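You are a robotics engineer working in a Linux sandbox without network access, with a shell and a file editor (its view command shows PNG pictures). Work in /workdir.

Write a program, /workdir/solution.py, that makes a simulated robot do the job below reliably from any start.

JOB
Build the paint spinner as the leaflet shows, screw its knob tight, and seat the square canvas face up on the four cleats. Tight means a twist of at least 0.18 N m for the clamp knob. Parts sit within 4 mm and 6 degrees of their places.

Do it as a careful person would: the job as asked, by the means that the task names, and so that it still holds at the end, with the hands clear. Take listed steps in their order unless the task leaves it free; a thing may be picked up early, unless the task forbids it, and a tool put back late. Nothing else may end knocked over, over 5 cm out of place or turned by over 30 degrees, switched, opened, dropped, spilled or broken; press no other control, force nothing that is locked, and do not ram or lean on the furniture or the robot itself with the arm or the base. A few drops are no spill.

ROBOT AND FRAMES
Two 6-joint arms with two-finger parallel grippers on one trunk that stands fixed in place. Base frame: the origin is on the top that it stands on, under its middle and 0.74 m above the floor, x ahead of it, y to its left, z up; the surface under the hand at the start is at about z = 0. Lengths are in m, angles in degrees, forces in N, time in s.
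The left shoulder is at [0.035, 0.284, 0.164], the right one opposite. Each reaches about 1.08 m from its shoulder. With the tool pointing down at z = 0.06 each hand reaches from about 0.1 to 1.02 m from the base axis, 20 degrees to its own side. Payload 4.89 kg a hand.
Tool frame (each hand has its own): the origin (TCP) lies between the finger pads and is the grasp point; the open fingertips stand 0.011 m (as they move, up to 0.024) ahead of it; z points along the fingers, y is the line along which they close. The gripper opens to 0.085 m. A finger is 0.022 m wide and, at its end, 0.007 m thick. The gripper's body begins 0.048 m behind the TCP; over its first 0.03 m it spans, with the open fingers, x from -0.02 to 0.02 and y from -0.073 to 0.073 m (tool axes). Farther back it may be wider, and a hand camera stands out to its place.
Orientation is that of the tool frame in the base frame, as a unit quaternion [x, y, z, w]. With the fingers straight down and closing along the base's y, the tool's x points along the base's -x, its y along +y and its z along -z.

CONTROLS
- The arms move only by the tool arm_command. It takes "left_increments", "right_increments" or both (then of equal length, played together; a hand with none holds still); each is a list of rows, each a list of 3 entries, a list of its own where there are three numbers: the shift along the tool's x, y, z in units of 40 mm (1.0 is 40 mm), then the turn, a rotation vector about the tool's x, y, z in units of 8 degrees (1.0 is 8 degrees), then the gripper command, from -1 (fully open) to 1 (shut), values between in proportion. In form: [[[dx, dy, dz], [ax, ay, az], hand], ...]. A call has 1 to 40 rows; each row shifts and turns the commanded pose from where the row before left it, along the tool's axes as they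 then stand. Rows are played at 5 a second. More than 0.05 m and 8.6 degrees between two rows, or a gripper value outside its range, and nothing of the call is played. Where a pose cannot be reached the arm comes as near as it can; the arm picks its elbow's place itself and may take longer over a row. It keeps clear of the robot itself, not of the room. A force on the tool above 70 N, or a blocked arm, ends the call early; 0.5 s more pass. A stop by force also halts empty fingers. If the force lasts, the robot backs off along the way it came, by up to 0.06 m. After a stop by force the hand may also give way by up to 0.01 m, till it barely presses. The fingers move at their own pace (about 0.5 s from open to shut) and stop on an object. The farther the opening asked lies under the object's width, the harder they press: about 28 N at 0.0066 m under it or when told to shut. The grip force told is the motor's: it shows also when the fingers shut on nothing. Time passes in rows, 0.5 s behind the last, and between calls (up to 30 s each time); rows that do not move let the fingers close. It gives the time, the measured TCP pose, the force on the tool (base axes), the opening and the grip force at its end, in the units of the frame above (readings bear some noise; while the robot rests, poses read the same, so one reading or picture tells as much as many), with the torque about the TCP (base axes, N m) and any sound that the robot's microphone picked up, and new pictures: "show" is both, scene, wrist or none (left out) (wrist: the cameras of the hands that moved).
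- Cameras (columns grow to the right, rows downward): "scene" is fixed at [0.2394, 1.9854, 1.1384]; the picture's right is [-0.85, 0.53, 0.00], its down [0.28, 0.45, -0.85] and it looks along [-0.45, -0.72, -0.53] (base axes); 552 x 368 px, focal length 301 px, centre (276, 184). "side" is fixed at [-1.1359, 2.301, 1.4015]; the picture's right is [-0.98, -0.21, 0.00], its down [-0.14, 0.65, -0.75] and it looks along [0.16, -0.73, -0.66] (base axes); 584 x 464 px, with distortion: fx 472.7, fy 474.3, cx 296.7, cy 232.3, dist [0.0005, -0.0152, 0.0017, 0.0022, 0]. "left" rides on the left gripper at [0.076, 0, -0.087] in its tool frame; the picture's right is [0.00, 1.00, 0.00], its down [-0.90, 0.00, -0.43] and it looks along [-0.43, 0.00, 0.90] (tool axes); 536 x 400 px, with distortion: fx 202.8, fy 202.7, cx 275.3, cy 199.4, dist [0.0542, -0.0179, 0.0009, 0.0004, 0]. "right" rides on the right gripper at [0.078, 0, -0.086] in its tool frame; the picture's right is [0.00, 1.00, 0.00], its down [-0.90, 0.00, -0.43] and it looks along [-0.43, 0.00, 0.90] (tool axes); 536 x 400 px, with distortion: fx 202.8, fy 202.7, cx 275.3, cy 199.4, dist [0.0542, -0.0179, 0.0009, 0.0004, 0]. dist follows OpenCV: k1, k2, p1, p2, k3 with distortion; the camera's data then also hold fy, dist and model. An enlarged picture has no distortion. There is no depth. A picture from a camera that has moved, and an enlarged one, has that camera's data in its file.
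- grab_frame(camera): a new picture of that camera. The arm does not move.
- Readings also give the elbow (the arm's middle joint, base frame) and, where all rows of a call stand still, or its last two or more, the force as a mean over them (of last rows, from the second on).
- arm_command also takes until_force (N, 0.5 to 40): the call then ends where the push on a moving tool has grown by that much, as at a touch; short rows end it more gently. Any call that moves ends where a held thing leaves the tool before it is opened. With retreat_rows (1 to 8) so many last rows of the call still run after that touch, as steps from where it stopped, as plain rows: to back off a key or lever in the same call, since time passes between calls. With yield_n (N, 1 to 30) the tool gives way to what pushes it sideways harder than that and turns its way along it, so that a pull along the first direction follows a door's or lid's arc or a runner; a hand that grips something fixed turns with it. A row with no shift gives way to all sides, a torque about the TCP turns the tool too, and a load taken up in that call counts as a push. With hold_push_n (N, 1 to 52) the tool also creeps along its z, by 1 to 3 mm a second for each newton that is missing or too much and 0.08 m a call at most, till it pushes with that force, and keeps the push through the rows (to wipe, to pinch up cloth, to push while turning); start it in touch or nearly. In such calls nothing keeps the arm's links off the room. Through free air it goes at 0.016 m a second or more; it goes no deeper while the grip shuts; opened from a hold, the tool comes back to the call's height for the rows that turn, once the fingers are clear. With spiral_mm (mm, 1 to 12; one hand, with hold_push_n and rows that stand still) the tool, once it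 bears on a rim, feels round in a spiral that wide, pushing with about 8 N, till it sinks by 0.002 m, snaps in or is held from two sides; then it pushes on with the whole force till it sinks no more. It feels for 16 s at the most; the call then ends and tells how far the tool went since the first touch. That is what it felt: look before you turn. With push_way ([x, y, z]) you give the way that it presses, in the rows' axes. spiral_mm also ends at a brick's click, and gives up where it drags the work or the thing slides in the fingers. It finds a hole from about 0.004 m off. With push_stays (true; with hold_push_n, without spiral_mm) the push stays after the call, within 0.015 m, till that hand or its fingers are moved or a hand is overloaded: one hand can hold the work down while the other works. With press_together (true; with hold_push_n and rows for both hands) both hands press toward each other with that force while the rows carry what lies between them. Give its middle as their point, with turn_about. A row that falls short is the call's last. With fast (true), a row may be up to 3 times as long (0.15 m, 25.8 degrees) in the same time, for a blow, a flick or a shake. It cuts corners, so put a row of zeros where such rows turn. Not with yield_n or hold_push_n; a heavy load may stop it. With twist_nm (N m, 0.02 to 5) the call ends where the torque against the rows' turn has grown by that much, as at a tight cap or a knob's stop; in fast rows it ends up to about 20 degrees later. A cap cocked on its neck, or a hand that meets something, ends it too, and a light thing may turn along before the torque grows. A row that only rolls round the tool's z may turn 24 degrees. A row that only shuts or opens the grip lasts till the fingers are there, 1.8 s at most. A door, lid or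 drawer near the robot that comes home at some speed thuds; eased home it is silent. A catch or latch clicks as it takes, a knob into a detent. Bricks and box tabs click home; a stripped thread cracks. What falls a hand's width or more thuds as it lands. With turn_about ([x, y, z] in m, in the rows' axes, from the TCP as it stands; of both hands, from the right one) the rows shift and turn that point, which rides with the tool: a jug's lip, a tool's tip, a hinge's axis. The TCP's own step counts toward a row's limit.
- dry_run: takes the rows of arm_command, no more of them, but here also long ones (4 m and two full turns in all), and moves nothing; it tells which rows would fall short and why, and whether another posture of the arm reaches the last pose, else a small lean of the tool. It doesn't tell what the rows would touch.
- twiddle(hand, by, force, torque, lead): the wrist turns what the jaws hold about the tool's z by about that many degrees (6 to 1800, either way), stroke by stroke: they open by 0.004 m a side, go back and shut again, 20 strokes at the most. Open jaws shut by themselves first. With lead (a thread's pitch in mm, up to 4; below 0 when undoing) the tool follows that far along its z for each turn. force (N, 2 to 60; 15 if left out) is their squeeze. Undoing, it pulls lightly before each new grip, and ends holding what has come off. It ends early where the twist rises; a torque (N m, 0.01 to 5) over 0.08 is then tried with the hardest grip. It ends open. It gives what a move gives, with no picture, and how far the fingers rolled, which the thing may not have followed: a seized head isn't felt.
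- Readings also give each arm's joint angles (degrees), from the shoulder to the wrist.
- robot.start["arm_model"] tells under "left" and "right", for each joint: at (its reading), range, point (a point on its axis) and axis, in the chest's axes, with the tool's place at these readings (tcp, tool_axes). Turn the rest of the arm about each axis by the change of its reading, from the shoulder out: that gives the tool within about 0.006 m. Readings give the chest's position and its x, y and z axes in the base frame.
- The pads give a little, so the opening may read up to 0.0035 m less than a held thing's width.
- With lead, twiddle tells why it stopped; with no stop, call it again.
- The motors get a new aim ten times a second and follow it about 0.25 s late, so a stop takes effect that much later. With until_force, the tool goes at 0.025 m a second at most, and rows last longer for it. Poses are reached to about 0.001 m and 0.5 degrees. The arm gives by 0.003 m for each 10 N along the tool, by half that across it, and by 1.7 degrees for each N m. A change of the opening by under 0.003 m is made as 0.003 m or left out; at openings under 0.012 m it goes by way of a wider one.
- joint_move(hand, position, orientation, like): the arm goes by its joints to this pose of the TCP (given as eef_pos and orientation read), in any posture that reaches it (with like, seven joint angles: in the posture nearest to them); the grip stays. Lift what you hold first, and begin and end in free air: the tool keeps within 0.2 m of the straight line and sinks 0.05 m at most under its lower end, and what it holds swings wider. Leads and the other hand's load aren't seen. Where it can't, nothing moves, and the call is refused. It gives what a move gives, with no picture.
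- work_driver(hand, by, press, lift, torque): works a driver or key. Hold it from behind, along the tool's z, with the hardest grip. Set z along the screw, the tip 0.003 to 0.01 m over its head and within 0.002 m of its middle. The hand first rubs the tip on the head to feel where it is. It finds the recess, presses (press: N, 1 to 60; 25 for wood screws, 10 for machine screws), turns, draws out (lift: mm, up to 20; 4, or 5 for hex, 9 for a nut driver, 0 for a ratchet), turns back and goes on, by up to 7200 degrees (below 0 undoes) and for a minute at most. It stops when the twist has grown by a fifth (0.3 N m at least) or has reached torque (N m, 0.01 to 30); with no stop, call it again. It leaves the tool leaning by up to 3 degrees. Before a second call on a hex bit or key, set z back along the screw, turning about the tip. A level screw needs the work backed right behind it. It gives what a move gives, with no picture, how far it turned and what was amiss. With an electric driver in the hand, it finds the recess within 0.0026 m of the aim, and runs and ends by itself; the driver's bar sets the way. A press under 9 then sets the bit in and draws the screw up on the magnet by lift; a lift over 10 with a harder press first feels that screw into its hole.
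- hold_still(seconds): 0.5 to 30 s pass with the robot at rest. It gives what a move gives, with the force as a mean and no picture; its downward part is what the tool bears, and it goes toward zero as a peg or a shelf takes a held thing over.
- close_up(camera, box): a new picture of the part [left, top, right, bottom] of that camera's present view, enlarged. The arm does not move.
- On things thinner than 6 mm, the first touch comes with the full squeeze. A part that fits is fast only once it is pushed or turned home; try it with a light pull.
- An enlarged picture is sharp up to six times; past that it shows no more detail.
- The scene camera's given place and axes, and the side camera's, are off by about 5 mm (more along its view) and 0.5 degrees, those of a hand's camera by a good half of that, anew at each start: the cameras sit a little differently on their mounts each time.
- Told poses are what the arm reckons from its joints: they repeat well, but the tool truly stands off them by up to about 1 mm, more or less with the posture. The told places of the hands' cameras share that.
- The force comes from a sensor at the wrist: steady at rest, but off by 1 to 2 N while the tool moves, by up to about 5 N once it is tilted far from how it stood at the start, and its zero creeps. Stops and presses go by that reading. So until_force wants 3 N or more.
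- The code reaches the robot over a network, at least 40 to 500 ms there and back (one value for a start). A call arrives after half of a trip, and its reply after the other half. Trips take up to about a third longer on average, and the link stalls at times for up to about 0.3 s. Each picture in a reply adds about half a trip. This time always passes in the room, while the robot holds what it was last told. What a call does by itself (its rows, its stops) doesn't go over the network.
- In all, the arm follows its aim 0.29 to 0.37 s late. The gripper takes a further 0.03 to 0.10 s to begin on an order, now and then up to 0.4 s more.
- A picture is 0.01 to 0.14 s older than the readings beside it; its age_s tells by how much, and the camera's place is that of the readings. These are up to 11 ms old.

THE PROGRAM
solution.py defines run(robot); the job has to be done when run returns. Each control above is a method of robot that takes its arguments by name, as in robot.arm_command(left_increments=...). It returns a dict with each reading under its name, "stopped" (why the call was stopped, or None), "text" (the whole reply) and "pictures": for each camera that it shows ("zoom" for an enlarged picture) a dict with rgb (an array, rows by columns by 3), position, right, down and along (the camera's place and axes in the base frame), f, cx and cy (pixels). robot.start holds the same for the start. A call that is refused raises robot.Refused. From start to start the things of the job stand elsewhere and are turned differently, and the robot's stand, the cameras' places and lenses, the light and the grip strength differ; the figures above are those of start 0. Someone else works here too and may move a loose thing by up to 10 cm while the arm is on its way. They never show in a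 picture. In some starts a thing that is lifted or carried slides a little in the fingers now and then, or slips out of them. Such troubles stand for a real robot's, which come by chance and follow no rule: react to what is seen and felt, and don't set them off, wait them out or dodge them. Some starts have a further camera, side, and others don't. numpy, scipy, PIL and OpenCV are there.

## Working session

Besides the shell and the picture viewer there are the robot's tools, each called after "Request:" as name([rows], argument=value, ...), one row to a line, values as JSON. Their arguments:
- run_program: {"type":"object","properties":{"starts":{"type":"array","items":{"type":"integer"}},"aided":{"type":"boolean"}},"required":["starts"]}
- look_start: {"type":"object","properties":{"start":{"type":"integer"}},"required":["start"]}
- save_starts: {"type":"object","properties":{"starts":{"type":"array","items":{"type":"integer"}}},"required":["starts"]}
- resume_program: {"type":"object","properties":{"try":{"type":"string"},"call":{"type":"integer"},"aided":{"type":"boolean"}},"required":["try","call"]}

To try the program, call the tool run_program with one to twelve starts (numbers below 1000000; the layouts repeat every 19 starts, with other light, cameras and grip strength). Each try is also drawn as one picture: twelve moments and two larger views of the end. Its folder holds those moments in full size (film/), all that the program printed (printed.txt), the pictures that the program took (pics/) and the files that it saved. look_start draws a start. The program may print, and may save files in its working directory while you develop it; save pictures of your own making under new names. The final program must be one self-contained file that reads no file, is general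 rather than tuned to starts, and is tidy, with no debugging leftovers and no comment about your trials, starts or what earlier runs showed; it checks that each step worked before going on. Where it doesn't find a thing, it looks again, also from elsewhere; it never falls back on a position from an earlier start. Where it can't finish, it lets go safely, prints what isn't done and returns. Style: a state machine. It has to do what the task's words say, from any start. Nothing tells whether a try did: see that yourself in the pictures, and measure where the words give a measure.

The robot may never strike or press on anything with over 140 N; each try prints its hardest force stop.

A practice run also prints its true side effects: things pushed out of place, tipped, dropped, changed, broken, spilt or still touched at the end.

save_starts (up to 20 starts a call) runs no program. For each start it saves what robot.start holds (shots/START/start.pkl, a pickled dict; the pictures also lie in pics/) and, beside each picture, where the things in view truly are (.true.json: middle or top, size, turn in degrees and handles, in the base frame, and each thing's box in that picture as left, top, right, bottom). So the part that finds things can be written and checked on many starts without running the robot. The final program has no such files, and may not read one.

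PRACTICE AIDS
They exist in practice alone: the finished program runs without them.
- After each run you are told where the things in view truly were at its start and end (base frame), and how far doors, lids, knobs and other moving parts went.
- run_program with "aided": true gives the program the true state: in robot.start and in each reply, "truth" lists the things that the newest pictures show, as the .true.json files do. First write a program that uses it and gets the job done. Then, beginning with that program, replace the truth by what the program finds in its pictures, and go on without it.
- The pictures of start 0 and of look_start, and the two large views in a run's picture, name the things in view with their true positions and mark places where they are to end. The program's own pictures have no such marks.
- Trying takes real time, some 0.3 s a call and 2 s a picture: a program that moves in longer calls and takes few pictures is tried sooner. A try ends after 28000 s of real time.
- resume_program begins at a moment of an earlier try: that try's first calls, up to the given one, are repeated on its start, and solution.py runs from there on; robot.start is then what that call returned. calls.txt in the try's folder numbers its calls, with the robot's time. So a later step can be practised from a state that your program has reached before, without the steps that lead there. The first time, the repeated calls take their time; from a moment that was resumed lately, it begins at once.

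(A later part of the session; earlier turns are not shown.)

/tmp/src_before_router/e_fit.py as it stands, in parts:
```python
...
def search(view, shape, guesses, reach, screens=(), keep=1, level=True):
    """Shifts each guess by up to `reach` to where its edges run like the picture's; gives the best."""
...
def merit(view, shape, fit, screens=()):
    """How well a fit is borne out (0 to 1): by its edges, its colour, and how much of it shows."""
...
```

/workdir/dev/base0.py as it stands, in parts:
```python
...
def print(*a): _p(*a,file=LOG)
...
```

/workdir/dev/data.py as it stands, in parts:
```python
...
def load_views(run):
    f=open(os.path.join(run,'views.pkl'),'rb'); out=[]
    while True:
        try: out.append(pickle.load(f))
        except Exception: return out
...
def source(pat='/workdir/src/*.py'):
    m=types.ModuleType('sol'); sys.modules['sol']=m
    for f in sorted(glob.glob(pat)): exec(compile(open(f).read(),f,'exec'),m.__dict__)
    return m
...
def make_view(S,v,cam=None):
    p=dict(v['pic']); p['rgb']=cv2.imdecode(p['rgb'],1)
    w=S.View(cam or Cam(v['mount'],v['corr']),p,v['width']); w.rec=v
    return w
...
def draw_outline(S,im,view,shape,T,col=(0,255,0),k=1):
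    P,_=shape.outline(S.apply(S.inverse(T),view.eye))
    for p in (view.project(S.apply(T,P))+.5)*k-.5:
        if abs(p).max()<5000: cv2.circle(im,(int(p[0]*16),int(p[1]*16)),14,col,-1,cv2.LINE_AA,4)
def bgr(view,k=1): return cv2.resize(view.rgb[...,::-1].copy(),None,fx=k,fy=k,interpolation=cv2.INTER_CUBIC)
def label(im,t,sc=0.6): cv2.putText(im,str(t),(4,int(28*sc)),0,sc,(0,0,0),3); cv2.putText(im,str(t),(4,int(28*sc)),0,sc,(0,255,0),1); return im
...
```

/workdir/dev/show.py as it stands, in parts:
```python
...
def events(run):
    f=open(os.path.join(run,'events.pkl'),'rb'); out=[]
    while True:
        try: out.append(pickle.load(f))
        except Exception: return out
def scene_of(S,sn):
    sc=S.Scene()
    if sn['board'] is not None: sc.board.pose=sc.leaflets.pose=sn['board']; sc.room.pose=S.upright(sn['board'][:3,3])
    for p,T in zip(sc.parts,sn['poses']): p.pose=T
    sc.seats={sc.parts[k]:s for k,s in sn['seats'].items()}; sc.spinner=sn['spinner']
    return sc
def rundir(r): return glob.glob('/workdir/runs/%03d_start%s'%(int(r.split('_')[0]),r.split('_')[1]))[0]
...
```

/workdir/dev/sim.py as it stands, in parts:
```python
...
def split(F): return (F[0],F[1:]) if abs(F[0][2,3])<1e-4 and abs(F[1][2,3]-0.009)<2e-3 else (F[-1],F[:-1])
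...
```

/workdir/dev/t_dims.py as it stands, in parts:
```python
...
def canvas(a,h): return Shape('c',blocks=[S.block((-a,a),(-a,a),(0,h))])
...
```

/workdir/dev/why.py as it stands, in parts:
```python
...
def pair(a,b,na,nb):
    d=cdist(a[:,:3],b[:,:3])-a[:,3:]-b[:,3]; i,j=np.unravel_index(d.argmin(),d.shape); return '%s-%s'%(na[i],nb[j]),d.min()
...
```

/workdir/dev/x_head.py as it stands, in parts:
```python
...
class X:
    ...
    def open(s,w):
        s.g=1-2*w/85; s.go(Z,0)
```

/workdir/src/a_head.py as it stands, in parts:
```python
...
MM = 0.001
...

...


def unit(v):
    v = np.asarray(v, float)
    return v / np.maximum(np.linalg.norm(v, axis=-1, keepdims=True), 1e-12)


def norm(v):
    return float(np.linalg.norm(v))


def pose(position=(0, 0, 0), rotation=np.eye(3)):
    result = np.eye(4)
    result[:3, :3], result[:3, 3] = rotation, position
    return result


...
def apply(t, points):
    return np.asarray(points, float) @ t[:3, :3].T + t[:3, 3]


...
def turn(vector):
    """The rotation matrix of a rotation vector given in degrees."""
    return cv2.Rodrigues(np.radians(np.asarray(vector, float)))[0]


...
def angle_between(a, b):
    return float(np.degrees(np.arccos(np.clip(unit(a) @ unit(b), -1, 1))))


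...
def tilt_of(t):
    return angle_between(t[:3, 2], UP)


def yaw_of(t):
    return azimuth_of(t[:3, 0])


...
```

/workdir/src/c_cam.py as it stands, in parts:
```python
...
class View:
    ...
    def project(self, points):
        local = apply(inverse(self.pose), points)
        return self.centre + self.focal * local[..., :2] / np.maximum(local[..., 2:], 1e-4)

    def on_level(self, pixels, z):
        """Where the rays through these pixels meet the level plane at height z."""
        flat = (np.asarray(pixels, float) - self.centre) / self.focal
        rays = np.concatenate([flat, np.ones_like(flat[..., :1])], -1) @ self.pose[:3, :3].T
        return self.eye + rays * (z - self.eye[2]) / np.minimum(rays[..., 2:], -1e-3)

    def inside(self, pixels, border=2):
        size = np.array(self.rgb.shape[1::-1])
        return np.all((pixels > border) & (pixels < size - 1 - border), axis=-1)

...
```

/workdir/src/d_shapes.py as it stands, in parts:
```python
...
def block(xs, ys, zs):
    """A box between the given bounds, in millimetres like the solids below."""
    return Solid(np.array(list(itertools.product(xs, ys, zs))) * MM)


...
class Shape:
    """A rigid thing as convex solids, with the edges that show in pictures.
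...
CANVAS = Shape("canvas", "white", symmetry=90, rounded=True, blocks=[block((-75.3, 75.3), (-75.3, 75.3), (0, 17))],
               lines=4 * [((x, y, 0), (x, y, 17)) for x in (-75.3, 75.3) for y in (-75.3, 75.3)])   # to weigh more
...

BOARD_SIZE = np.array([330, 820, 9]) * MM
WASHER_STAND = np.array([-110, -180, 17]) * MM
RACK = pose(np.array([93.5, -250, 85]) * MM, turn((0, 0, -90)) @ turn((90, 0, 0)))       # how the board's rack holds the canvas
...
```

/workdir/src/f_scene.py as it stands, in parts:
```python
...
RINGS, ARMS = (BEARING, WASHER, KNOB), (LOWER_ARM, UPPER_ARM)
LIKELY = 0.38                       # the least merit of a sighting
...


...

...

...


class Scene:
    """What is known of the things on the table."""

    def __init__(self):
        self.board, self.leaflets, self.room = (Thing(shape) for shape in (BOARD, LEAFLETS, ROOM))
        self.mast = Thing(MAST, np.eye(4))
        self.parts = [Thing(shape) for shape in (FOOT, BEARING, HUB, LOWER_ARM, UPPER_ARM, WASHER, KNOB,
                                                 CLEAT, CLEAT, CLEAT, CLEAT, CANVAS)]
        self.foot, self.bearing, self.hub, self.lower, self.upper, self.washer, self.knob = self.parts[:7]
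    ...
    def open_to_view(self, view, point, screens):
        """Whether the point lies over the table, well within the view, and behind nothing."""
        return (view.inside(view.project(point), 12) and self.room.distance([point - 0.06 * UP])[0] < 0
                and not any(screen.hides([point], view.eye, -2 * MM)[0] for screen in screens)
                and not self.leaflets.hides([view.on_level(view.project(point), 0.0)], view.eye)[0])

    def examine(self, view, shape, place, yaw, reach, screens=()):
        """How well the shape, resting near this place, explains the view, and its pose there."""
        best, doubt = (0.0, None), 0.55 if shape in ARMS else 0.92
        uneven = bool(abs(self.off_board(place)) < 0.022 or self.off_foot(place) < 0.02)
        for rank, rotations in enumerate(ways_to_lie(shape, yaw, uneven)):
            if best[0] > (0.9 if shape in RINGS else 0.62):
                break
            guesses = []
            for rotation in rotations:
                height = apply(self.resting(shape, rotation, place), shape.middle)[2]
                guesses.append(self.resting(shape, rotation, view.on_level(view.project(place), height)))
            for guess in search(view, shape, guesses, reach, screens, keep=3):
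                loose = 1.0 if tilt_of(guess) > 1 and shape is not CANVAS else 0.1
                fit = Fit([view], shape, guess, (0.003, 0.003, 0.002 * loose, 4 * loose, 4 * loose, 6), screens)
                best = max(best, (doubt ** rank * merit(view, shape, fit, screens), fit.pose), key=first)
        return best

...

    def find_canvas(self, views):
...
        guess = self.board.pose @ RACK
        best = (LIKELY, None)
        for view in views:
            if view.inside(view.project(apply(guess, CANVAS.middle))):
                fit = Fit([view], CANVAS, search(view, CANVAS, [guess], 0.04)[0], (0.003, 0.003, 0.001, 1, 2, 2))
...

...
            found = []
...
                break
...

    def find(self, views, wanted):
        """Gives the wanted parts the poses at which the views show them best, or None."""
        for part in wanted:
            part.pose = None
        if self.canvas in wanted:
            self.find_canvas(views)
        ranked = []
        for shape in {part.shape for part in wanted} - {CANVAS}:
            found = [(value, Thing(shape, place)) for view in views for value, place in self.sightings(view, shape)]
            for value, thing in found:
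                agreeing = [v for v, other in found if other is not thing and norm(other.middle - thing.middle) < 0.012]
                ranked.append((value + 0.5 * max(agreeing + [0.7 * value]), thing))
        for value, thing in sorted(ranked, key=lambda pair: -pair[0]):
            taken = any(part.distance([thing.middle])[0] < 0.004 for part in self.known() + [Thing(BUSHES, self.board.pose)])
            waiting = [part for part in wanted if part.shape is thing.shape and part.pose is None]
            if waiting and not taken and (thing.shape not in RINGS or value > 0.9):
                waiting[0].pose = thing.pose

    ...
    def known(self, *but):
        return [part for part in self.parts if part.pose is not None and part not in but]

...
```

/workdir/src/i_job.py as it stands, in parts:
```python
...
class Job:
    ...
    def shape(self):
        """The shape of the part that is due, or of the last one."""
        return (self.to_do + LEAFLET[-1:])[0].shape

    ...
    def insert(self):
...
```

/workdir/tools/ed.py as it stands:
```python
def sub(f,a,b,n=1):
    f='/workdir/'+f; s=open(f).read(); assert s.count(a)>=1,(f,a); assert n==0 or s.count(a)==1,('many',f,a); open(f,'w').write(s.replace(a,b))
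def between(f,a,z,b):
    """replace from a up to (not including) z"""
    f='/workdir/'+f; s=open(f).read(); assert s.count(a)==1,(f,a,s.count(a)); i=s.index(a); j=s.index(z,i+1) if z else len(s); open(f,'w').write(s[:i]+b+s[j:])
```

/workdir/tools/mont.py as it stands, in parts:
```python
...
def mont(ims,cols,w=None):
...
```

```bash
cd /workdir && export OMP_NUM_THREADS=1 OPENBLAS_NUM_THREADS=1 && PYTHONPATH=tools python3 - <<'E'
from ed import *
f='src/f_scene.py'
between(f,'    def find_canvas(self, views):','    def find(self, views, wanted):','''    def find_canvas(self, views):
        """Looks for the canvas in its rack, and failing that wherever it may have fallen."""
        guess = self.board.pose @ RACK
        best = (LIKELY, None)
        for view in views:
            if view.inside(view.project(apply(guess, CANVAS.middle))):
                fit = Fit([view], CANVAS, search(view, CANVAS, [guess], 0.04)[0], (0.003, 0.003, 0.001, 1, 2, 2))
                best = max(best, (merit(view, CANVAS, fit), fit.pose), key=first)
        self.canvas.pose = self.find_stray_canvas(views) if best[1] is None else best[1]

    def find_stray_canvas(self, views):
        """The pose of the canvas lying, leaning or standing anywhere on the table, or None."""
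        screens, best = self.known(self.canvas), (0.45, None)
        for ways in STRAY_CANVAS:
            found = []
            for view, column, row in itertools.product(views, (0.15, 0.38, 0.62, 0.85), (0.2, 0.5, 0.8)):
                pixel = np.array([column, row]) * view.rgb.shape[1::-1]
                guesses = [pose(view.on_level(pixel, height) - way @ CANVAS.middle, way) for way, height in ways]
                for guess in search(view, CANVAS, guesses, 0.07, screens, keep=2):
                    fit = Fit([view], CANVAS, guess, (0.01, 0.01, 0.02, 8, 8, 5), screens, reach=9 * MM)
                    if self.open_to_view(view, apply(fit.pose, CANVAS.middle), ()):
                        found.append((merit(view, CANVAS, fit, screens), fit.pose))
            for _, place in sorted(found, key=first)[-8:]:
                seeing = [view for view in views if view.inside(view.project(apply(place, CANVAS.corners))).any()]
                fit = Fit(seeing, CANVAS, place, (0.01, 0.01, 0.02, 8, 8, 5), screens, reach=6 * MM)
                best = max(best, (fit.share, fit.pose), key=first)
            if best[0] > 0.65:
                break
        return None if best[1] is None else right_way_round(views, best[1], screens)

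''')
sub(f,'class Scene:','''def right_way_round(views, place, screens):
    """The pose of the canvas, turned over unless its frame shows at the back and not at the face."""
    def frame_shows(side):
        slants = {view: angle_between(view.eye - side[:3, 3], -side[:3, 2]) for view in views
                  if view.inside(view.project(side[:3, 3]))}
        facing = [view for view in sorted(slants, key=slants.get)[:2] if slants[view] < 82]
        return Fit(facing, FRAME, side, (0.001, 0.001, 0.001, 0, 0, 0), screens).share if facing else 0.3

    return max(place, place @ pose(2 * CANVAS.middle, turn((0, 180, 0))), key=frame_shows)


class Scene:''')
sub(f,'LIKELY = 0.38                       # the least merit of a sighting\n','''LIKELY = 0.38                       # the least merit of a sighting
STRAY_CANVAS = (                    # its orientation and the height of its middle: flat, and else on an edge
    [(turn((0, 0, yaw)), height) for yaw in range(0, 90, 6) for height in (0.025, 0.11)],
    [(turn((0, 0, yaw)) @ turn((tilt, 0, 0)), 0.015 + 0.07 * np.sin(np.radians(tilt)))
     for yaw in range(0, 360, 10) for tilt in (25, 45, 68, 90)])
''')
s=open(f).read().replace('key=lambda pair: pair[0])','key=first)'); open(f,'w').write(s)
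sub('src/a_head.py','def unit(v):','def first(items):\n    return items[0]\n\n\ndef unit(v):')
sub('src/d_shapes.py','\nBOARD_SIZE = ','FRAME = Shape("inner rim of the frame", blocks=[block((-58.5, 58.5), (-58.5, 58.5), (0, 0.2))])\n\nBOARD_SIZE = ')
E
grep -n "\bfirst\b" src/*.py | grep -v "key=first" | cut -c1-140
cat > dev/t_stray.py <<'E'
import sys,time; sys.path.insert(0,'/workdir/dev')
from show import *
S=source(); ims=[]
for a in sys.argv[1:]:
    run,k=a.split(':'); R=load_views(rundir(run)); e=[e for e in events(rundir(run)) if e['kind']=='sweep' and e['v0']>=int(k)][0]
    V=[make_view(S,R[i]) for i in range(e['v0'],e['v1'])]; sc=scene_of(S,e['before']); sc.canvas.pose=None; t=time.time(); sc.find_canvas(V)
    T=[t for v in V for t in v.rec['truth'] if t['name']=='square canvas'][0]; P=sc.canvas.pose
    print(a,len(V),'%.1fs'%(time.time()-t),T['centre'],T['tilt'],T['yaw'],'->',None if P is None else (((sc.canvas.middle-T['centre'])*1e3).round(1),round(S.tilt_of(P),1),round(S.yaw_of(P)),round(S.Fit(V,S.CANVAS,P,(1e-4,)*3+(.1,)*3,sc.known(sc.canvas)).share,2),round(S.Fit(V,S.FRAME,P,(1e-3,)*3+(0,)*3,sc.known(sc.canvas)).share,2)))
    v=min(V,key=lambda v:S.norm(v.project(np.array(T['centre']))-np.array(v.rgb.shape[1::-1])/2)); im=bgr(v)
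    if P is not None: draw_outline(S,im,v,S.CANVAS,P); draw_outline(S,im,v,S.FRAME,P,(255,0,0))
    ims.append(label(im,a))
cv2.imwrite('/tmp/m.png',mont(ims,min(3,len(ims)),440))
E
python3 dev/t_stray.py 54_32:90 54_32:108 42_27:90 42_19:100 42_19:130 42_29:90
```

```text
src/a_head.py:34:def first(items):
src/b_arm.py:55:        first = wrap(-self.side * azimuth_of(centre) - np.degrees(np.arcsin(self.offset / radius)))
src/b_arm.py:56:        ahead, inward = self._plane(first)
src/b_arm.py:68:        q = np.r_[first, np.degrees([lift, bend, lift + bend - pitch, roll, last])]
src/b_arm.py:153:        for first in range(0, len(poses), 40):
src/b_arm.py:154:            chunk = poses[first:first + 40]
src/f_scene.py:60:    """Lists of the orientations in which a part can rest, the likeliest list first."""
src/g_plan.py:115:        """By how much each gap is wider than a travelling arm needs; the first two are to the robot."""
src/g_plan.py:339:        """Postures in which a hand's camera faces the spinner from these distances and pitches, the best first."""
src/g_plan.py:386:        """Ways for one hand to come down over the knob while the other straddles an end of the cross, the best first."""
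src/h_pilot.py:48:        for first, second in itertools.permutations(goals):
src/h_pilot.py:49:            routes = self.routes(Posture.of(first.arm), Posture.of(second.arm), first)
src/h_pilot.py:50:            more = routes and self.routes(routes[0][-1], first, second, make_room=False)
src/h_pilot.py:217:        """Gives the arm that has taken the first of these posts that can be taken."""
src/i_job.py:11:        self.entry = entry * MM     # how far above its seat the part first meets the spinner
src/i_job.py:73:        self.detour = False         # whether the part must first be laid down in a freer place
src/i_job.py:339:        """Lowers the tool bit by bit to this height; tells whether it touched first, and the force before it began."""
54_32:90 8 9.5s [0.306, -0.179, 0.03] 179 -96.0 -> (array([-0.2,  0.2,  1.4]), 178.0, -96, 0.87, 0.67)
54_32:108 10 11.0s [0.306, -0.179, 0.03] 179 -96.0 -> (array([ 0. , -0.2,  1.2]), 178.3, -96, 0.75, 0.69)
42_27:90 8 9.2s [0.288, -0.078, 0.028] 173 -96.0 -> (array([-0.7,  0.1,  2.4]), 174.1, -96, 0.85, 0.76)
42_19:100 8 33.4s [0.418, -0.044, 0.127] 6 13.0 -> (array([-386.9,  631.3,  -73.9]), 30.0, 63, 0.55, 0.0)
42_19:130 8 28.5s [0.477, -0.031, 0.106] 22 22.0 -> (array([-441.1,  615.5,  -45.6]), 30.2, -33, 0.56, 0.0)
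42_29:90 8 34.2s [0.412, -0.066, 0.111] 13 70.0 -> (array([-375.6,  650.7,  -48.2]), 30.2, -33, 0.58, 0.01)
```

View /tmp/m.png

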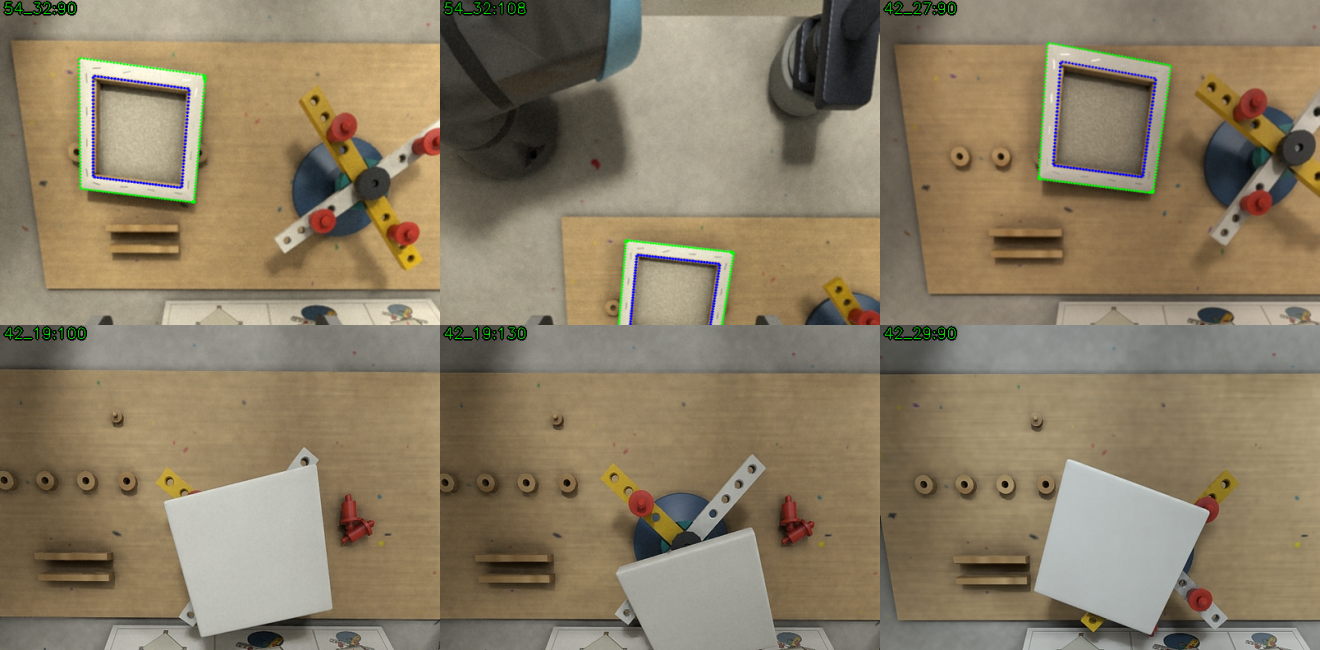

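```bash
cd /workdir && cat build.sh && wc -l src/*.py && cat src/i_job.py
```

```text
#!/bin/sh
# ./build.sh [dev] [extra files]
cd /workdir
if [ "$1" = dev ]; then shift; cat src/*.py dev/rec.py dev/trace.py "$@" > solution.py; else cat src/*.py > solution.py; fi
python3 -c "import ast;ast.parse(open('solution.py').read())" && wc -l solution.py
   116 src/a_head.py
   239 src/b_arm.py
   125 src/c_cam.py
   247 src/d_shapes.py
   116 src/e_fit.py
   281 src/f_scene.py
   404 src/g_plan.py
   265 src/h_pilot.py
   506 src/i_job.py
  2299 total


# ------------------------------------------------------------------------------------------- the job

class Step:
    """One step of the leaflet, with its lengths given in millimetres."""

    def __init__(self, words, shape, height, entry=0.0, fall=0.0, yaw=0.0, out=0.0):
        self.words, self.shape = words, shape
        self.seat = upright((height * UP + out * heading(yaw)) * MM, yaw)   # in the spinner's frame
        self.entry = entry * MM     # how far above its seat the part first meets the spinner
        self.fall = fall * MM       # how far above its seat it is let go, where it must not be pressed


TIGHTENING = Step("screw the knob tight", KNOB, 82)
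LEAFLET = [Step("slide the bearing onto the spindle", BEARING, 24, 32),
           Step("set the hub on the bearing", HUB, 34, 22),
           Step("lay the lower arm into the hub", LOWER_ARM, 66, 27.5),
           Step("lay the upper arm across it", UPPER_ARM, 66, 27.5, yaw=90),
           Step("put the washer on the stud", WASHER, 78, 15.5, fall=3.5),
           Step("start the knob on the stud", KNOB, 90.3, 3.2),
           TIGHTENING,
           *[Step("put in a cleat", CLEAT, 67, 11, fall=2, yaw=yaw, out=ARM_HOLES[1]) for yaw in (0, 180, 90, 270)],
           Step("seat the canvas", CANVAS, 104.6, 10.5, yaw=45)]
KNOB_TORQUE = 0.3                   # N m, well over the 0.18 that count as tight
KNOB_TRAVEL = 10 * MM               # the fingers follow the knob down no farther than this
LIGHT_TOUCH = 1.3                   # N
CROSS_PLAY = 2 * MM                 # how far a cleat can tip the cross; rocking back, it would throw the others out
SEAT_LEEWAY = 4 * MM                # a touch so near the reckoned height is taken for the seat
PIN_AIMS = ((0.5, 0), (1, 1), (1, -1))      # mm outward and along; a pin sticks most on its hole's inner rim
NUDGES = ((0, 0, 0), (0, 1, 0), (0, -1, 0), (1, 0, 0), (-1, 0, 0), (0, 0, 2), (0, 0, -2),    # mm, mm, degrees
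          (1, 1, 0), (-1, 1, 0), (-1, -1, 0), (1, -1, 0))
MOST_TROUBLES = 12                  # at one step
MOST_FUMBLES = 3                    # in one grip, before the part is laid down and taken anew


class State(enum.Enum):
    START = enum.auto()
    CALIBRATE = enum.auto()
    SURVEY = enum.auto()
    DECIDE = enum.auto()
    PLAN = enum.auto()
    APPROACH = enum.auto()
    GRASP = enum.auto()
    SET_ASIDE = enum.auto()
    CARRY = enum.auto()
    INSERT = enum.auto()
    CHECK = enum.auto()
    TIGHTEN = enum.auto()
    UNCOVER = enum.auto()
    AUDIT = enum.auto()
    RECOVER = enum.auto()
    FINISH = enum.auto()
    GIVE_UP = enum.auto()
    END = enum.auto()


class Job:
    """The state machine: each state is the method of its name, which gives the next state."""

    def __init__(self, robot):
        self.rig, self.scene = Rig(robot), Scene()
        self.pilot = Pilot(self.scene)
        self.lookout = Lookout(self.rig, self.scene, self.pilot)
        self.uncalibrated = list(self.rig.arms)
        self.views = []             # wide views that have not yet been searched for the parts
        self.done = set()           # the steps of the leaflet that have been seen to be done
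        self.in_doubt = False       # whether the spinner may have changed since it was last seen
        self.troubles = collections.Counter()   # for each count of steps done
        self.fumbles = 0
        self.shunned = []           # the grasps that have been tried at this step
        self.moved = set()          # the parts that have been laid down elsewhere
        self.detour = False         # whether the part must first be laid down in a freer place
        self.step = self.part = self.origin = self.arm = self.grasp_plan = self.pick = self.put = None

    def run(self):
        state = State.START
        while state is not State.END:
            try:
                state = getattr(self, state.name.lower())()
            except Trouble as trouble:
                print(f"{state.name}: {trouble}")
                state = State.RECOVER

    # What the states share

    @property
    def to_do(self):
        return [step for step in LEAFLET if step not in self.done]

    @property
    def shape(self):
        """The shape of the part that is due, or of the last one."""
        return (self.to_do + LEAFLET[-1:])[0].shape

    @property
    def open_steps(self):
        """The steps that this part can do; a cleat may take any free hole."""
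        return [step for step in self.to_do if step.shape is self.shape and step is not TIGHTENING]

    @property
    def candidates(self):
        return [part for part in self.scene.known(*self.scene.seats) if part.shape is self.shape]

    @property
    def holding(self):
        return any(arm.load for arm in self.rig.arms)

    @property
    def rise(self):
        return {CANVAS: 0.04, CLEAT: 0.032}.get(self.part.shape, 0.07)

    @property
    def watcher(self):
        """The hand whose camera guides the part; its own would see the canvas only edge on."""
        return self.arm.other if self.part.shape is CANVAS else self.arm

    def goals(self, steps):
        """The poses in which the part may be let go."""
        return [self.scene.spinner @ step.seat @ upright(step.fall * UP, yaw)
                for step in steps for yaw in range(0, 360, step.shape.symmetry or 15)]

    def spare_places(self, as_it_is):
        """Poses in which the part can be laid down, in its present attitude or in the one that suits it best."""
        part, axis = self.part, self.part.pose[:3, 2]
        if part.shape is CANVAS:
            return []
        rest = turn(80 * unit(np.cross(UP, axis + (1e-6, 0, 0)))) @ UP if part.shape is CLEAT else UP
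        attitude = swing(axis, axis if as_it_is else rest) @ part.pose[:3, :3]
        return [shifted(place, 0.002 * UP) for place in self.scene.spare_places(part, attitude)]

    def canvas_routes(self):
        """The routes that bring the canvas over the spinner and the other hand to where it can watch."""
        for post in Planner(self.scene, self.part).watch_posts(self.put)[:4]:
            routes = self.pilot.routes_for_both(self.put.hover, post)
            if routes:
                return routes
        self.shunned.append((self.arm, self.put.there.tool))
        raise Trouble("there is no free way to the spinner for both hands")

    def let_go(self, opening):
        arm = self.arm
        arm.load = None
        arm.jaws(opening)
        sideways = self.part.shape is CANVAS and tilt_of(self.part.pose) < 45
        out = arm.aim @ pose(-SIDEWAYS_EXIT * sideways * UP)
        arm.glide(out, out, shifted(out, (0.04 if sideways else 0.07) * UP), step=0.015)

    def verify(self, arm, part, step):
        """Looks whether the part sits as the step asks, and if so counts the step as done."""
        if self.lookout.is_seated(arm, part, step.seat):
            self.scene.build_in(part, step.seat)
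            self.done.add(step)
        return step in self.done

    def strike_off(self, part):
        """Counts the part as not built in."""
        seat = self.scene.seats.pop(part, None)
        self.done -= {step for step in LEAFLET if step.seat is seat}

    # The states

    def start(self):
        for arm in self.rig.arms:
            arm.glide(self.lookout.overhead(arm), step=0.04)
        return State.DECIDE

    def decide(self):
        if self.uncalibrated:
            return State.CALIBRATE
        if self.scene.lost:
            return State.SURVEY
        if self.holding and (self.detour or self.fumbles >= MOST_FUMBLES or self.part.shape is not self.shape):
            return State.SET_ASIDE
        if self.in_doubt:
            return State.AUDIT
        if self.holding:
            return State.CARRY
        if not self.to_do:
            return State.FINISH
        if self.scene.covered:
            return State.UNCOVER
        if self.to_do[0] is TIGHTENING:
            return State.TIGHTEN
        return State.PLAN if self.candidates else State.SURVEY

    def calibrate(self):
        scene = self.scene
        self.views = self.lookout.sweep(LOOKOUTS + FURTHER_LOOKOUTS * bool(self.troubles))
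        scene.find_board(self.views)
        scene.find(self.views, [scene.foot, scene.canvas])
        if scene.foot.pose is None:
            raise Trouble("the foot was not found")
        self.pilot.choose_parks(self.rig.arms)
        while self.uncalibrated:
            self.lookout.calibrate(self.uncalibrated[0])
            self.uncalibrated.pop(0)
        scene.find_board(self.views)
        return State.SURVEY

    def survey(self):
        scene, held = self.scene, [arm.load for arm in self.rig.arms]
        self.in_doubt |= scene.lost
        views, self.views = self.views or self.lookout.sweep(LOOKOUTS), []
        if not scene.take_stock(views, held):
            self.in_doubt |= not scene.take_stock(views + self.lookout.sweep(FURTHER_LOOKOUTS), held)
        scene.lost = False
        if self.open_steps and not self.candidates:
            raise Trouble(f"the {self.shape.name} was not found")
        return State.DECIDE

    def plan(self):
        scene = self.scene
        if self.shape is HUB:
            scene.place_spinner(upright(scene.spinner[:3, 3], scene.freest_yaw()))
        for way, dearest in (("direct", 6), ("direct", 11), ("aside", 20), ("direct", np.inf), ("pinch", np.inf)):
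            for self.part in sorted(self.candidates, key=lambda part: tilt_of(part.pose) > 45):
                if way == "aside" and self.part in self.moved:
                    continue
                self.detour = way != "direct"
                goals = self.spare_places(as_it_is=way == "pinch") if self.detour else self.goals(self.open_steps)
                choice = pinches(self.part) if way == "pinch" else grasps(self.part)
                plan = Planner(scene, self.part, self.shunned).transfer(choice, goals, self.rise, dearest)
                if plan:
                    self.grasp_plan, self.pick, self.put = plan
                    self.arm = self.pick.there.arm
                    self.shunned.append((self.arm, self.pick.there.tool))
                    return State.APPROACH
        self.part.pose = None
        raise Trouble(f"there is no way to take hold of the {self.part.name}")

    def approach(self):
        arm, pick = self.arm, self.pick
        if self.watcher is not arm:
            self.lookout.locate(self.lookout.overlook(Planner(self.scene, self.part).watch_posts(self.put)))
        arm.jaws(pick.opening)
        if not self.pilot.go(pick.hover, (pick.there, self.put.hover, self.put.there)):
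            self.pilot.travel(pick.hover, pick.there)
        if not self.lookout.inspect(arm, self.part):
            raise Trouble(f"the {self.part.name} is not where it was")
        if not is_near(pick.there.tool, self.part.pose @ self.grasp_plan.tool, 0.004, 7):
            self.shunned.pop()
            raise Trouble(f"the {self.part.name} lies otherwise than it seemed to")
        if self.watcher is not arm:
            with arm.as_if_holding(self.part, inverse(self.grasp_plan.tool)):
                self.canvas_routes()
        return State.GRASP

    def grasp(self):
        arm, part, pick = self.arm, self.part, self.pick
        there = part.pose @ self.grasp_plan.tool
        hover = shifted(there, pick.hover.tool[:3, 3] - pick.there.tool[:3, 3])
        arm.settle(hover)
        if arm.move(there, step=0.004, until_force=5) and norm(arm.tool[:3, 3] - there[:3, 3]) > 0.002:
            arm.glide(hover, step=0.015)
            raise Trouble(f"the fingers met something on their way to the {part.name}")
        arm.jaws(0.0)
        if abs(arm.width + 0.001 - self.grasp_plan.width) > self.grasp_plan.leeway:
            arm.jaws(pick.opening)
            arm.glide(hover, step=0.015)
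            raise Trouble(f"the fingers did not close on the {part.name} as they should")
        arm.load, arm.grip, self.fumbles = part, inverse(arm.tool) @ part.pose, 0
        self.origin, lifted = (self.origin, self.put.hover.tool) if self.scene.covered else (part.pose, hover)
        if arm.move(shifted(there, 0.014 * UP), lifted, step=0.005, until_force=12):
            arm.move(there, step=0.005, until_force=12)
            arm.load = None
            arm.jaws(pick.opening)
            arm.glide(hover, step=0.015)
            raise Trouble(f"the {part.name} is caught on something")
        return State.DECIDE

    def set_aside(self):
        arm, part, planner = self.arm, self.part, Planner(self.scene, self.part)
        choices = [self.spare_places(as_it_is) for as_it_is in (self.grasp_plan.leeway > 0.003, True)]
        for goals in filter(None, choices + [[shifted(self.origin, 0.002 * UP)]]):
            put = planner.put(arm, arm.grip, arm.width, goals, self.rise)
            if put and self.pilot.go(put.hover, [put.there]):
                if part.shape is CANVAS and not self.feel_in(shifted(put.there.tool, 0.017 * UP)):
                    arm.glide(put.hover.tool, step=0.015)
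                    break
                arm.move(shifted(arm.aim, (put.there.tool[2, 3] - 0.006 - arm.aim[2, 3]) * UP), step=0.003, until_force=4)
                self.let_go(put.opening)
                part.pose = self.scene.resting(part.shape, part.pose[:3, :3], part.middle)
                self.moved.add(part)
                return State.RECOVER
        raise Trouble(f"there is no place to lay the {part.name} down")

    def carry(self):
        arm, planner = self.arm, Planner(self.scene, self.part, self.shunned)
        if self.watcher is arm:
            self.lookout.gauge(arm, arm)
        self.put = planner.put(arm, arm.grip, arm.width, self.goals(self.open_steps), self.rise)
        if not self.put:
            return State.SET_ASIDE
        if self.watcher is arm:
            self.pilot.travel(self.put.hover, self.put.there)
        else:
            self.pilot.follow(self.canvas_routes())
        return State.INSERT

    def insert(self):
        scene, arm, part, before = self.scene, self.arm, self.part, self.scene.spinner
        self.lookout.locate(self.watcher)
        if scene.covered and is_near(before, scene.spinner, 0.003, 3):
            scene.place_spinner(before)     # what was measured with the whole cross in view is more exact
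        self.lookout.gauge(arm, self.watcher)
        step = self.step = min(self.open_steps, key=lambda step: norm((scene.spinner @ step.seat - part.pose)[:2, 3]))
        goal = most_like(part.shape, self.goals([step])[0], part.pose)
        if angle_between(part.pose[:3, 2], UP) > 8:
            raise Trouble(f"the {part.name} has turned in the fingers")
        if part.shape is CLEAT:
            aside = (scene.spinner @ step.seat)[:3, :2] @ PIN_AIMS[self.fumbles % len(PIN_AIMS)] * MM
            goal = shifted(self.lookout.find_hole(arm, goal), aside)
        there = goal @ inverse(arm.grip)
        arm.settle(shifted(there, (step.entry - step.fall + 0.003) * UP))
        self.in_doubt = True
        if not {CLEAT: self.pin_in, CANVAS: self.lay_on}.get(part.shape, self.feel_in)(there):
            self.in_doubt = part.shape is CANVAS
            arm.glide(shifted(arm.aim, step.entry * UP), step=0.002)
            arm.glide(shifted(there, self.rise * UP), step=0.015)
            raise Trouble(f"the {part.name} did not go onto its seat")
        self.let_go(self.put.opening)
        return State.CHECK

    def feel_in(self, home):
        """Lowers the held part till it bears, nudging it where it catches; tells whether the tool got home."""
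        arm, goal = self.arm, home @ self.arm.grip
        frame = upright(goal[:3, 3], yaw_of(goal))
        for x, y, spin in NUDGES:
            there = frame @ upright((x * MM, y * MM, 0), spin) @ inverse(frame) @ home
            level = shifted(there, UP * (arm.aim[2, 3] - there[2, 3]))
            arm.move(level)
            arm.move(there, step=0.002, until_force=9, yield_n=1.5)
            if arm.tool[2, 3] - there[2, 3] < 0.0015:
                return True
        return False

    def ease_down(self, height):
        """Lowers the tool bit by bit to this height; tells whether it touched first, and the force before it began."""
        arm = self.arm
        forces = [arm.feel(arm.aim)] * 3
        for _ in range(round((arm.tool[2, 3] - height) / MM)):
            forces.append(arm.feel(shifted(arm.aim, -MM * UP)))
            if (forces[-1] - np.mean(forces[-5:-2], axis=0))[2] > LIGHT_TOUCH:
                return True, np.mean(forces[2:7], axis=0)
        return False, np.mean(forces[2:7], axis=0)

    def pin_in(self, there):
        """Lowers a cleat into its hole, then eases off, so that the cross does not rock back when the fingers open."""
        arm = self.arm
        touched, free = self.ease_down(there[2, 3] - CROSS_PLAY)
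        if touched:
            return False
        arm.move(shifted(arm.aim, CROSS_PLAY * UP), step=MM)
        for _ in range(3):
            push = (arm.feel(arm.aim) - free) * (1, 1, 0)
            if norm(push) < LIGHT_TOUCH:
                break
            arm.move(shifted(arm.aim, MM * push / np.abs(push).max()))
        return True

    def lay_on(self, there):
        """Lowers the canvas till the cleats bear it; tells whether that is on their shoulders."""
        self.ease_down(there[2, 3] - SEAT_LEEWAY)
        return self.arm.tool[2, 3] - there[2, 3] < SEAT_LEEWAY

    def check(self):
        if self.part.shape is not CANVAS:
            self.lookout.locate(self.watcher)
        if not self.verify(self.watcher, self.part, self.step):
            raise Trouble(f"the {self.part.name} does not sit in its place")
        self.shunned = []
        self.in_doubt = self.shape is CANVAS    # the cleats are counted over before and after it goes on
        return State.DECIDE

    def tighten(self):
        scene = self.scene
        for worker, helper in Planner(scene, None).stations()[:6]:
            for reach in (worker, helper):
                reach.there.arm.jaws(reach.opening)
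            if self.pilot.follow(self.pilot.routes_for_both(worker.hover, helper.hover)):
                break
        else:
            raise Trouble("there is no room for both hands at the spinner")
        arm, before = worker.there.arm, scene.spinner
        self.lookout.locate(arm)
        change = scene.spinner @ inverse(before)
        self.in_doubt = True
        try:
            arm.other.settle(change @ helper.hover.tool)
            if arm.other.move(change @ helper.there.tool, step=0.004, until_force=4):
                raise Trouble("the hand that is to hold the cross met something")
            arm.other.jaws(0.028)
            arm.settle(change @ worker.there.tool)
            tight = self.screw(arm)
        finally:
            for reach in (worker, helper):
                hand = reach.there.arm
                hand.jaws(reach.opening)
                hand.glide(shifted(hand.aim, reach.hover.tool[:3, 3] - reach.there.tool[:3, 3]), step=0.015)
        self.lookout.locate(arm)
        if not (tight and self.verify(arm, scene.knob, TIGHTENING)):
            raise Trouble("the knob is not screwed down tight")
        self.in_doubt = False
        return State.DECIDE

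    def screw(self, arm):
        """Turns the knob down, stroke by stroke; tells whether the twist rose to the torque wanted."""
        lowest = arm.tool[2, 3] - KNOB_TRAVEL
        for _ in range(5):
            angle = float(np.clip(360 * (arm.tool[2, 3] - lowest) / (THREAD_PITCH * MM), 30, 1800))
            reply = self.rig.call("twiddle", hand=arm.name, by=angle, lead=THREAD_PITCH, torque=KNOB_TORQUE)
            arm.aim, arm.opening = arm.tool, arm.width
            if "torque asked for" in (reply["stopped"] or ""):
                return True
        return False

    def uncover(self):
        """Gets ready to take the canvas back to its rack, by playing its way from there backwards."""
        scene, canvas = self.scene, self.scene.canvas
        places = [canvas.pose @ upright((0, 0, 0), yaw) for yaw in range(0, 360, 90)]
        self.part, self.detour, self.in_doubt = canvas, True, True
        canvas.pose = self.origin
        planner = Planner(scene, canvas, self.shunned)
        plan = planner.transfer(grasps(canvas), places, self.rise, np.inf)
        canvas.pose = places[0]
        if not plan:
            raise Trouble("there is no way to take the canvas off")
        self.grasp_plan, _, self.put = plan
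        self.arm, away = self.put.there.arm, planner.beside(self.put)
        self.pick, canvas.pose = self.put._replace(hover=away.there), self.put.there.tool @ inverse(self.grasp_plan.tool)
        self.shunned.append((self.arm, self.put.there.tool))
        self.arm.jaws(self.put.opening)
        self.pilot.travel(away.hover, away.there, self.put.there, self.put.hover)
        return State.GRASP

    def audit(self):
        """Looks the spinner over, for the part that is due and for the cleats."""
        scene, shape = self.scene, CLEAT if self.shape is CANVAS else self.shape
        arm = self.lookout.overlook(Planner(scene, None).overlooks[self.troubles[len(self.done)]::3])
        if shape is CLEAT:
            self.count_over(arm, CANVAS)
        self.lookout.locate(arm, *[Thing(shape, scene.spinner @ step.seat) for step in self.to_do if step.shape is shape])
        if scene.covered:
            for cleat in self.lookout.missing_cleats():
                self.strike_off(cleat)
                cleat.pose = None
            if self.to_do:
                self.strike_off(scene.canvas)
        else:
            self.count_over(arm, shape)
        self.in_doubt = False
        return State.DECIDE

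    def count_over(self, arm, shape):
        """Forgets which parts of this shape are built in, and finds it out anew."""
        scene = self.scene
        steps = [step for step in LEAFLET if step.shape is shape and step is not TIGHTENING]
        seats = [(scene.spinner @ step.seat)[:3, 3] for step in steps]
        parts = [part for part in scene.parts if part.shape is shape and part is not arm.other.load
                 and (part.pose is None or cdist([part.pose[:3, 3]], seats).min() < 0.035)]
        for part in parts:
            self.strike_off(part)
            part.pose = None
        for step in steps:
            unplaced = [part for part in parts if part.pose is None]
            if unplaced:
                self.verify(arm, unplaced[0], step)

    def recover(self):
        self.troubles[len(self.done)] += 1
        self.fumbles += 1
        if self.troubles[len(self.done)] > MOST_TROUBLES:
            return State.GIVE_UP
        if self.holding:
            self.rig.call("hold_still", seconds=1.0)
            if self.arm.width < 0.004:
                self.arm.load = self.part.pose = None
                self.in_doubt = True
        if self.arm:
            self.pilot.make_way(self.arm.other, Posture.of(self.arm).spheres, 0.04)
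        return State.DECIDE

    def finish(self):
        for arm in self.rig.arms:
            self.pilot.park(arm)
        print("The spinner is built, its knob is tight and the canvas is seated.")
        return State.END

    def give_up(self):
        with contextlib.suppress(Trouble):
            if self.holding:
                self.set_aside()
        with contextlib.suppress(Trouble):
            if self.holding:
                self.arm.move(shifted(self.arm.aim, -self.arm.aim[2, 3] * UP), step=0.005, until_force=4)
                self.let_go(self.arm.width + 0.01)
        for arm in self.rig.arms:
            with contextlib.suppress(Trouble):
                self.pilot.park(arm)
        print("Not done:", "; ".join(step.words for step in self.to_do))
        return State.END


def run(robot):
    Job(robot).run()
```

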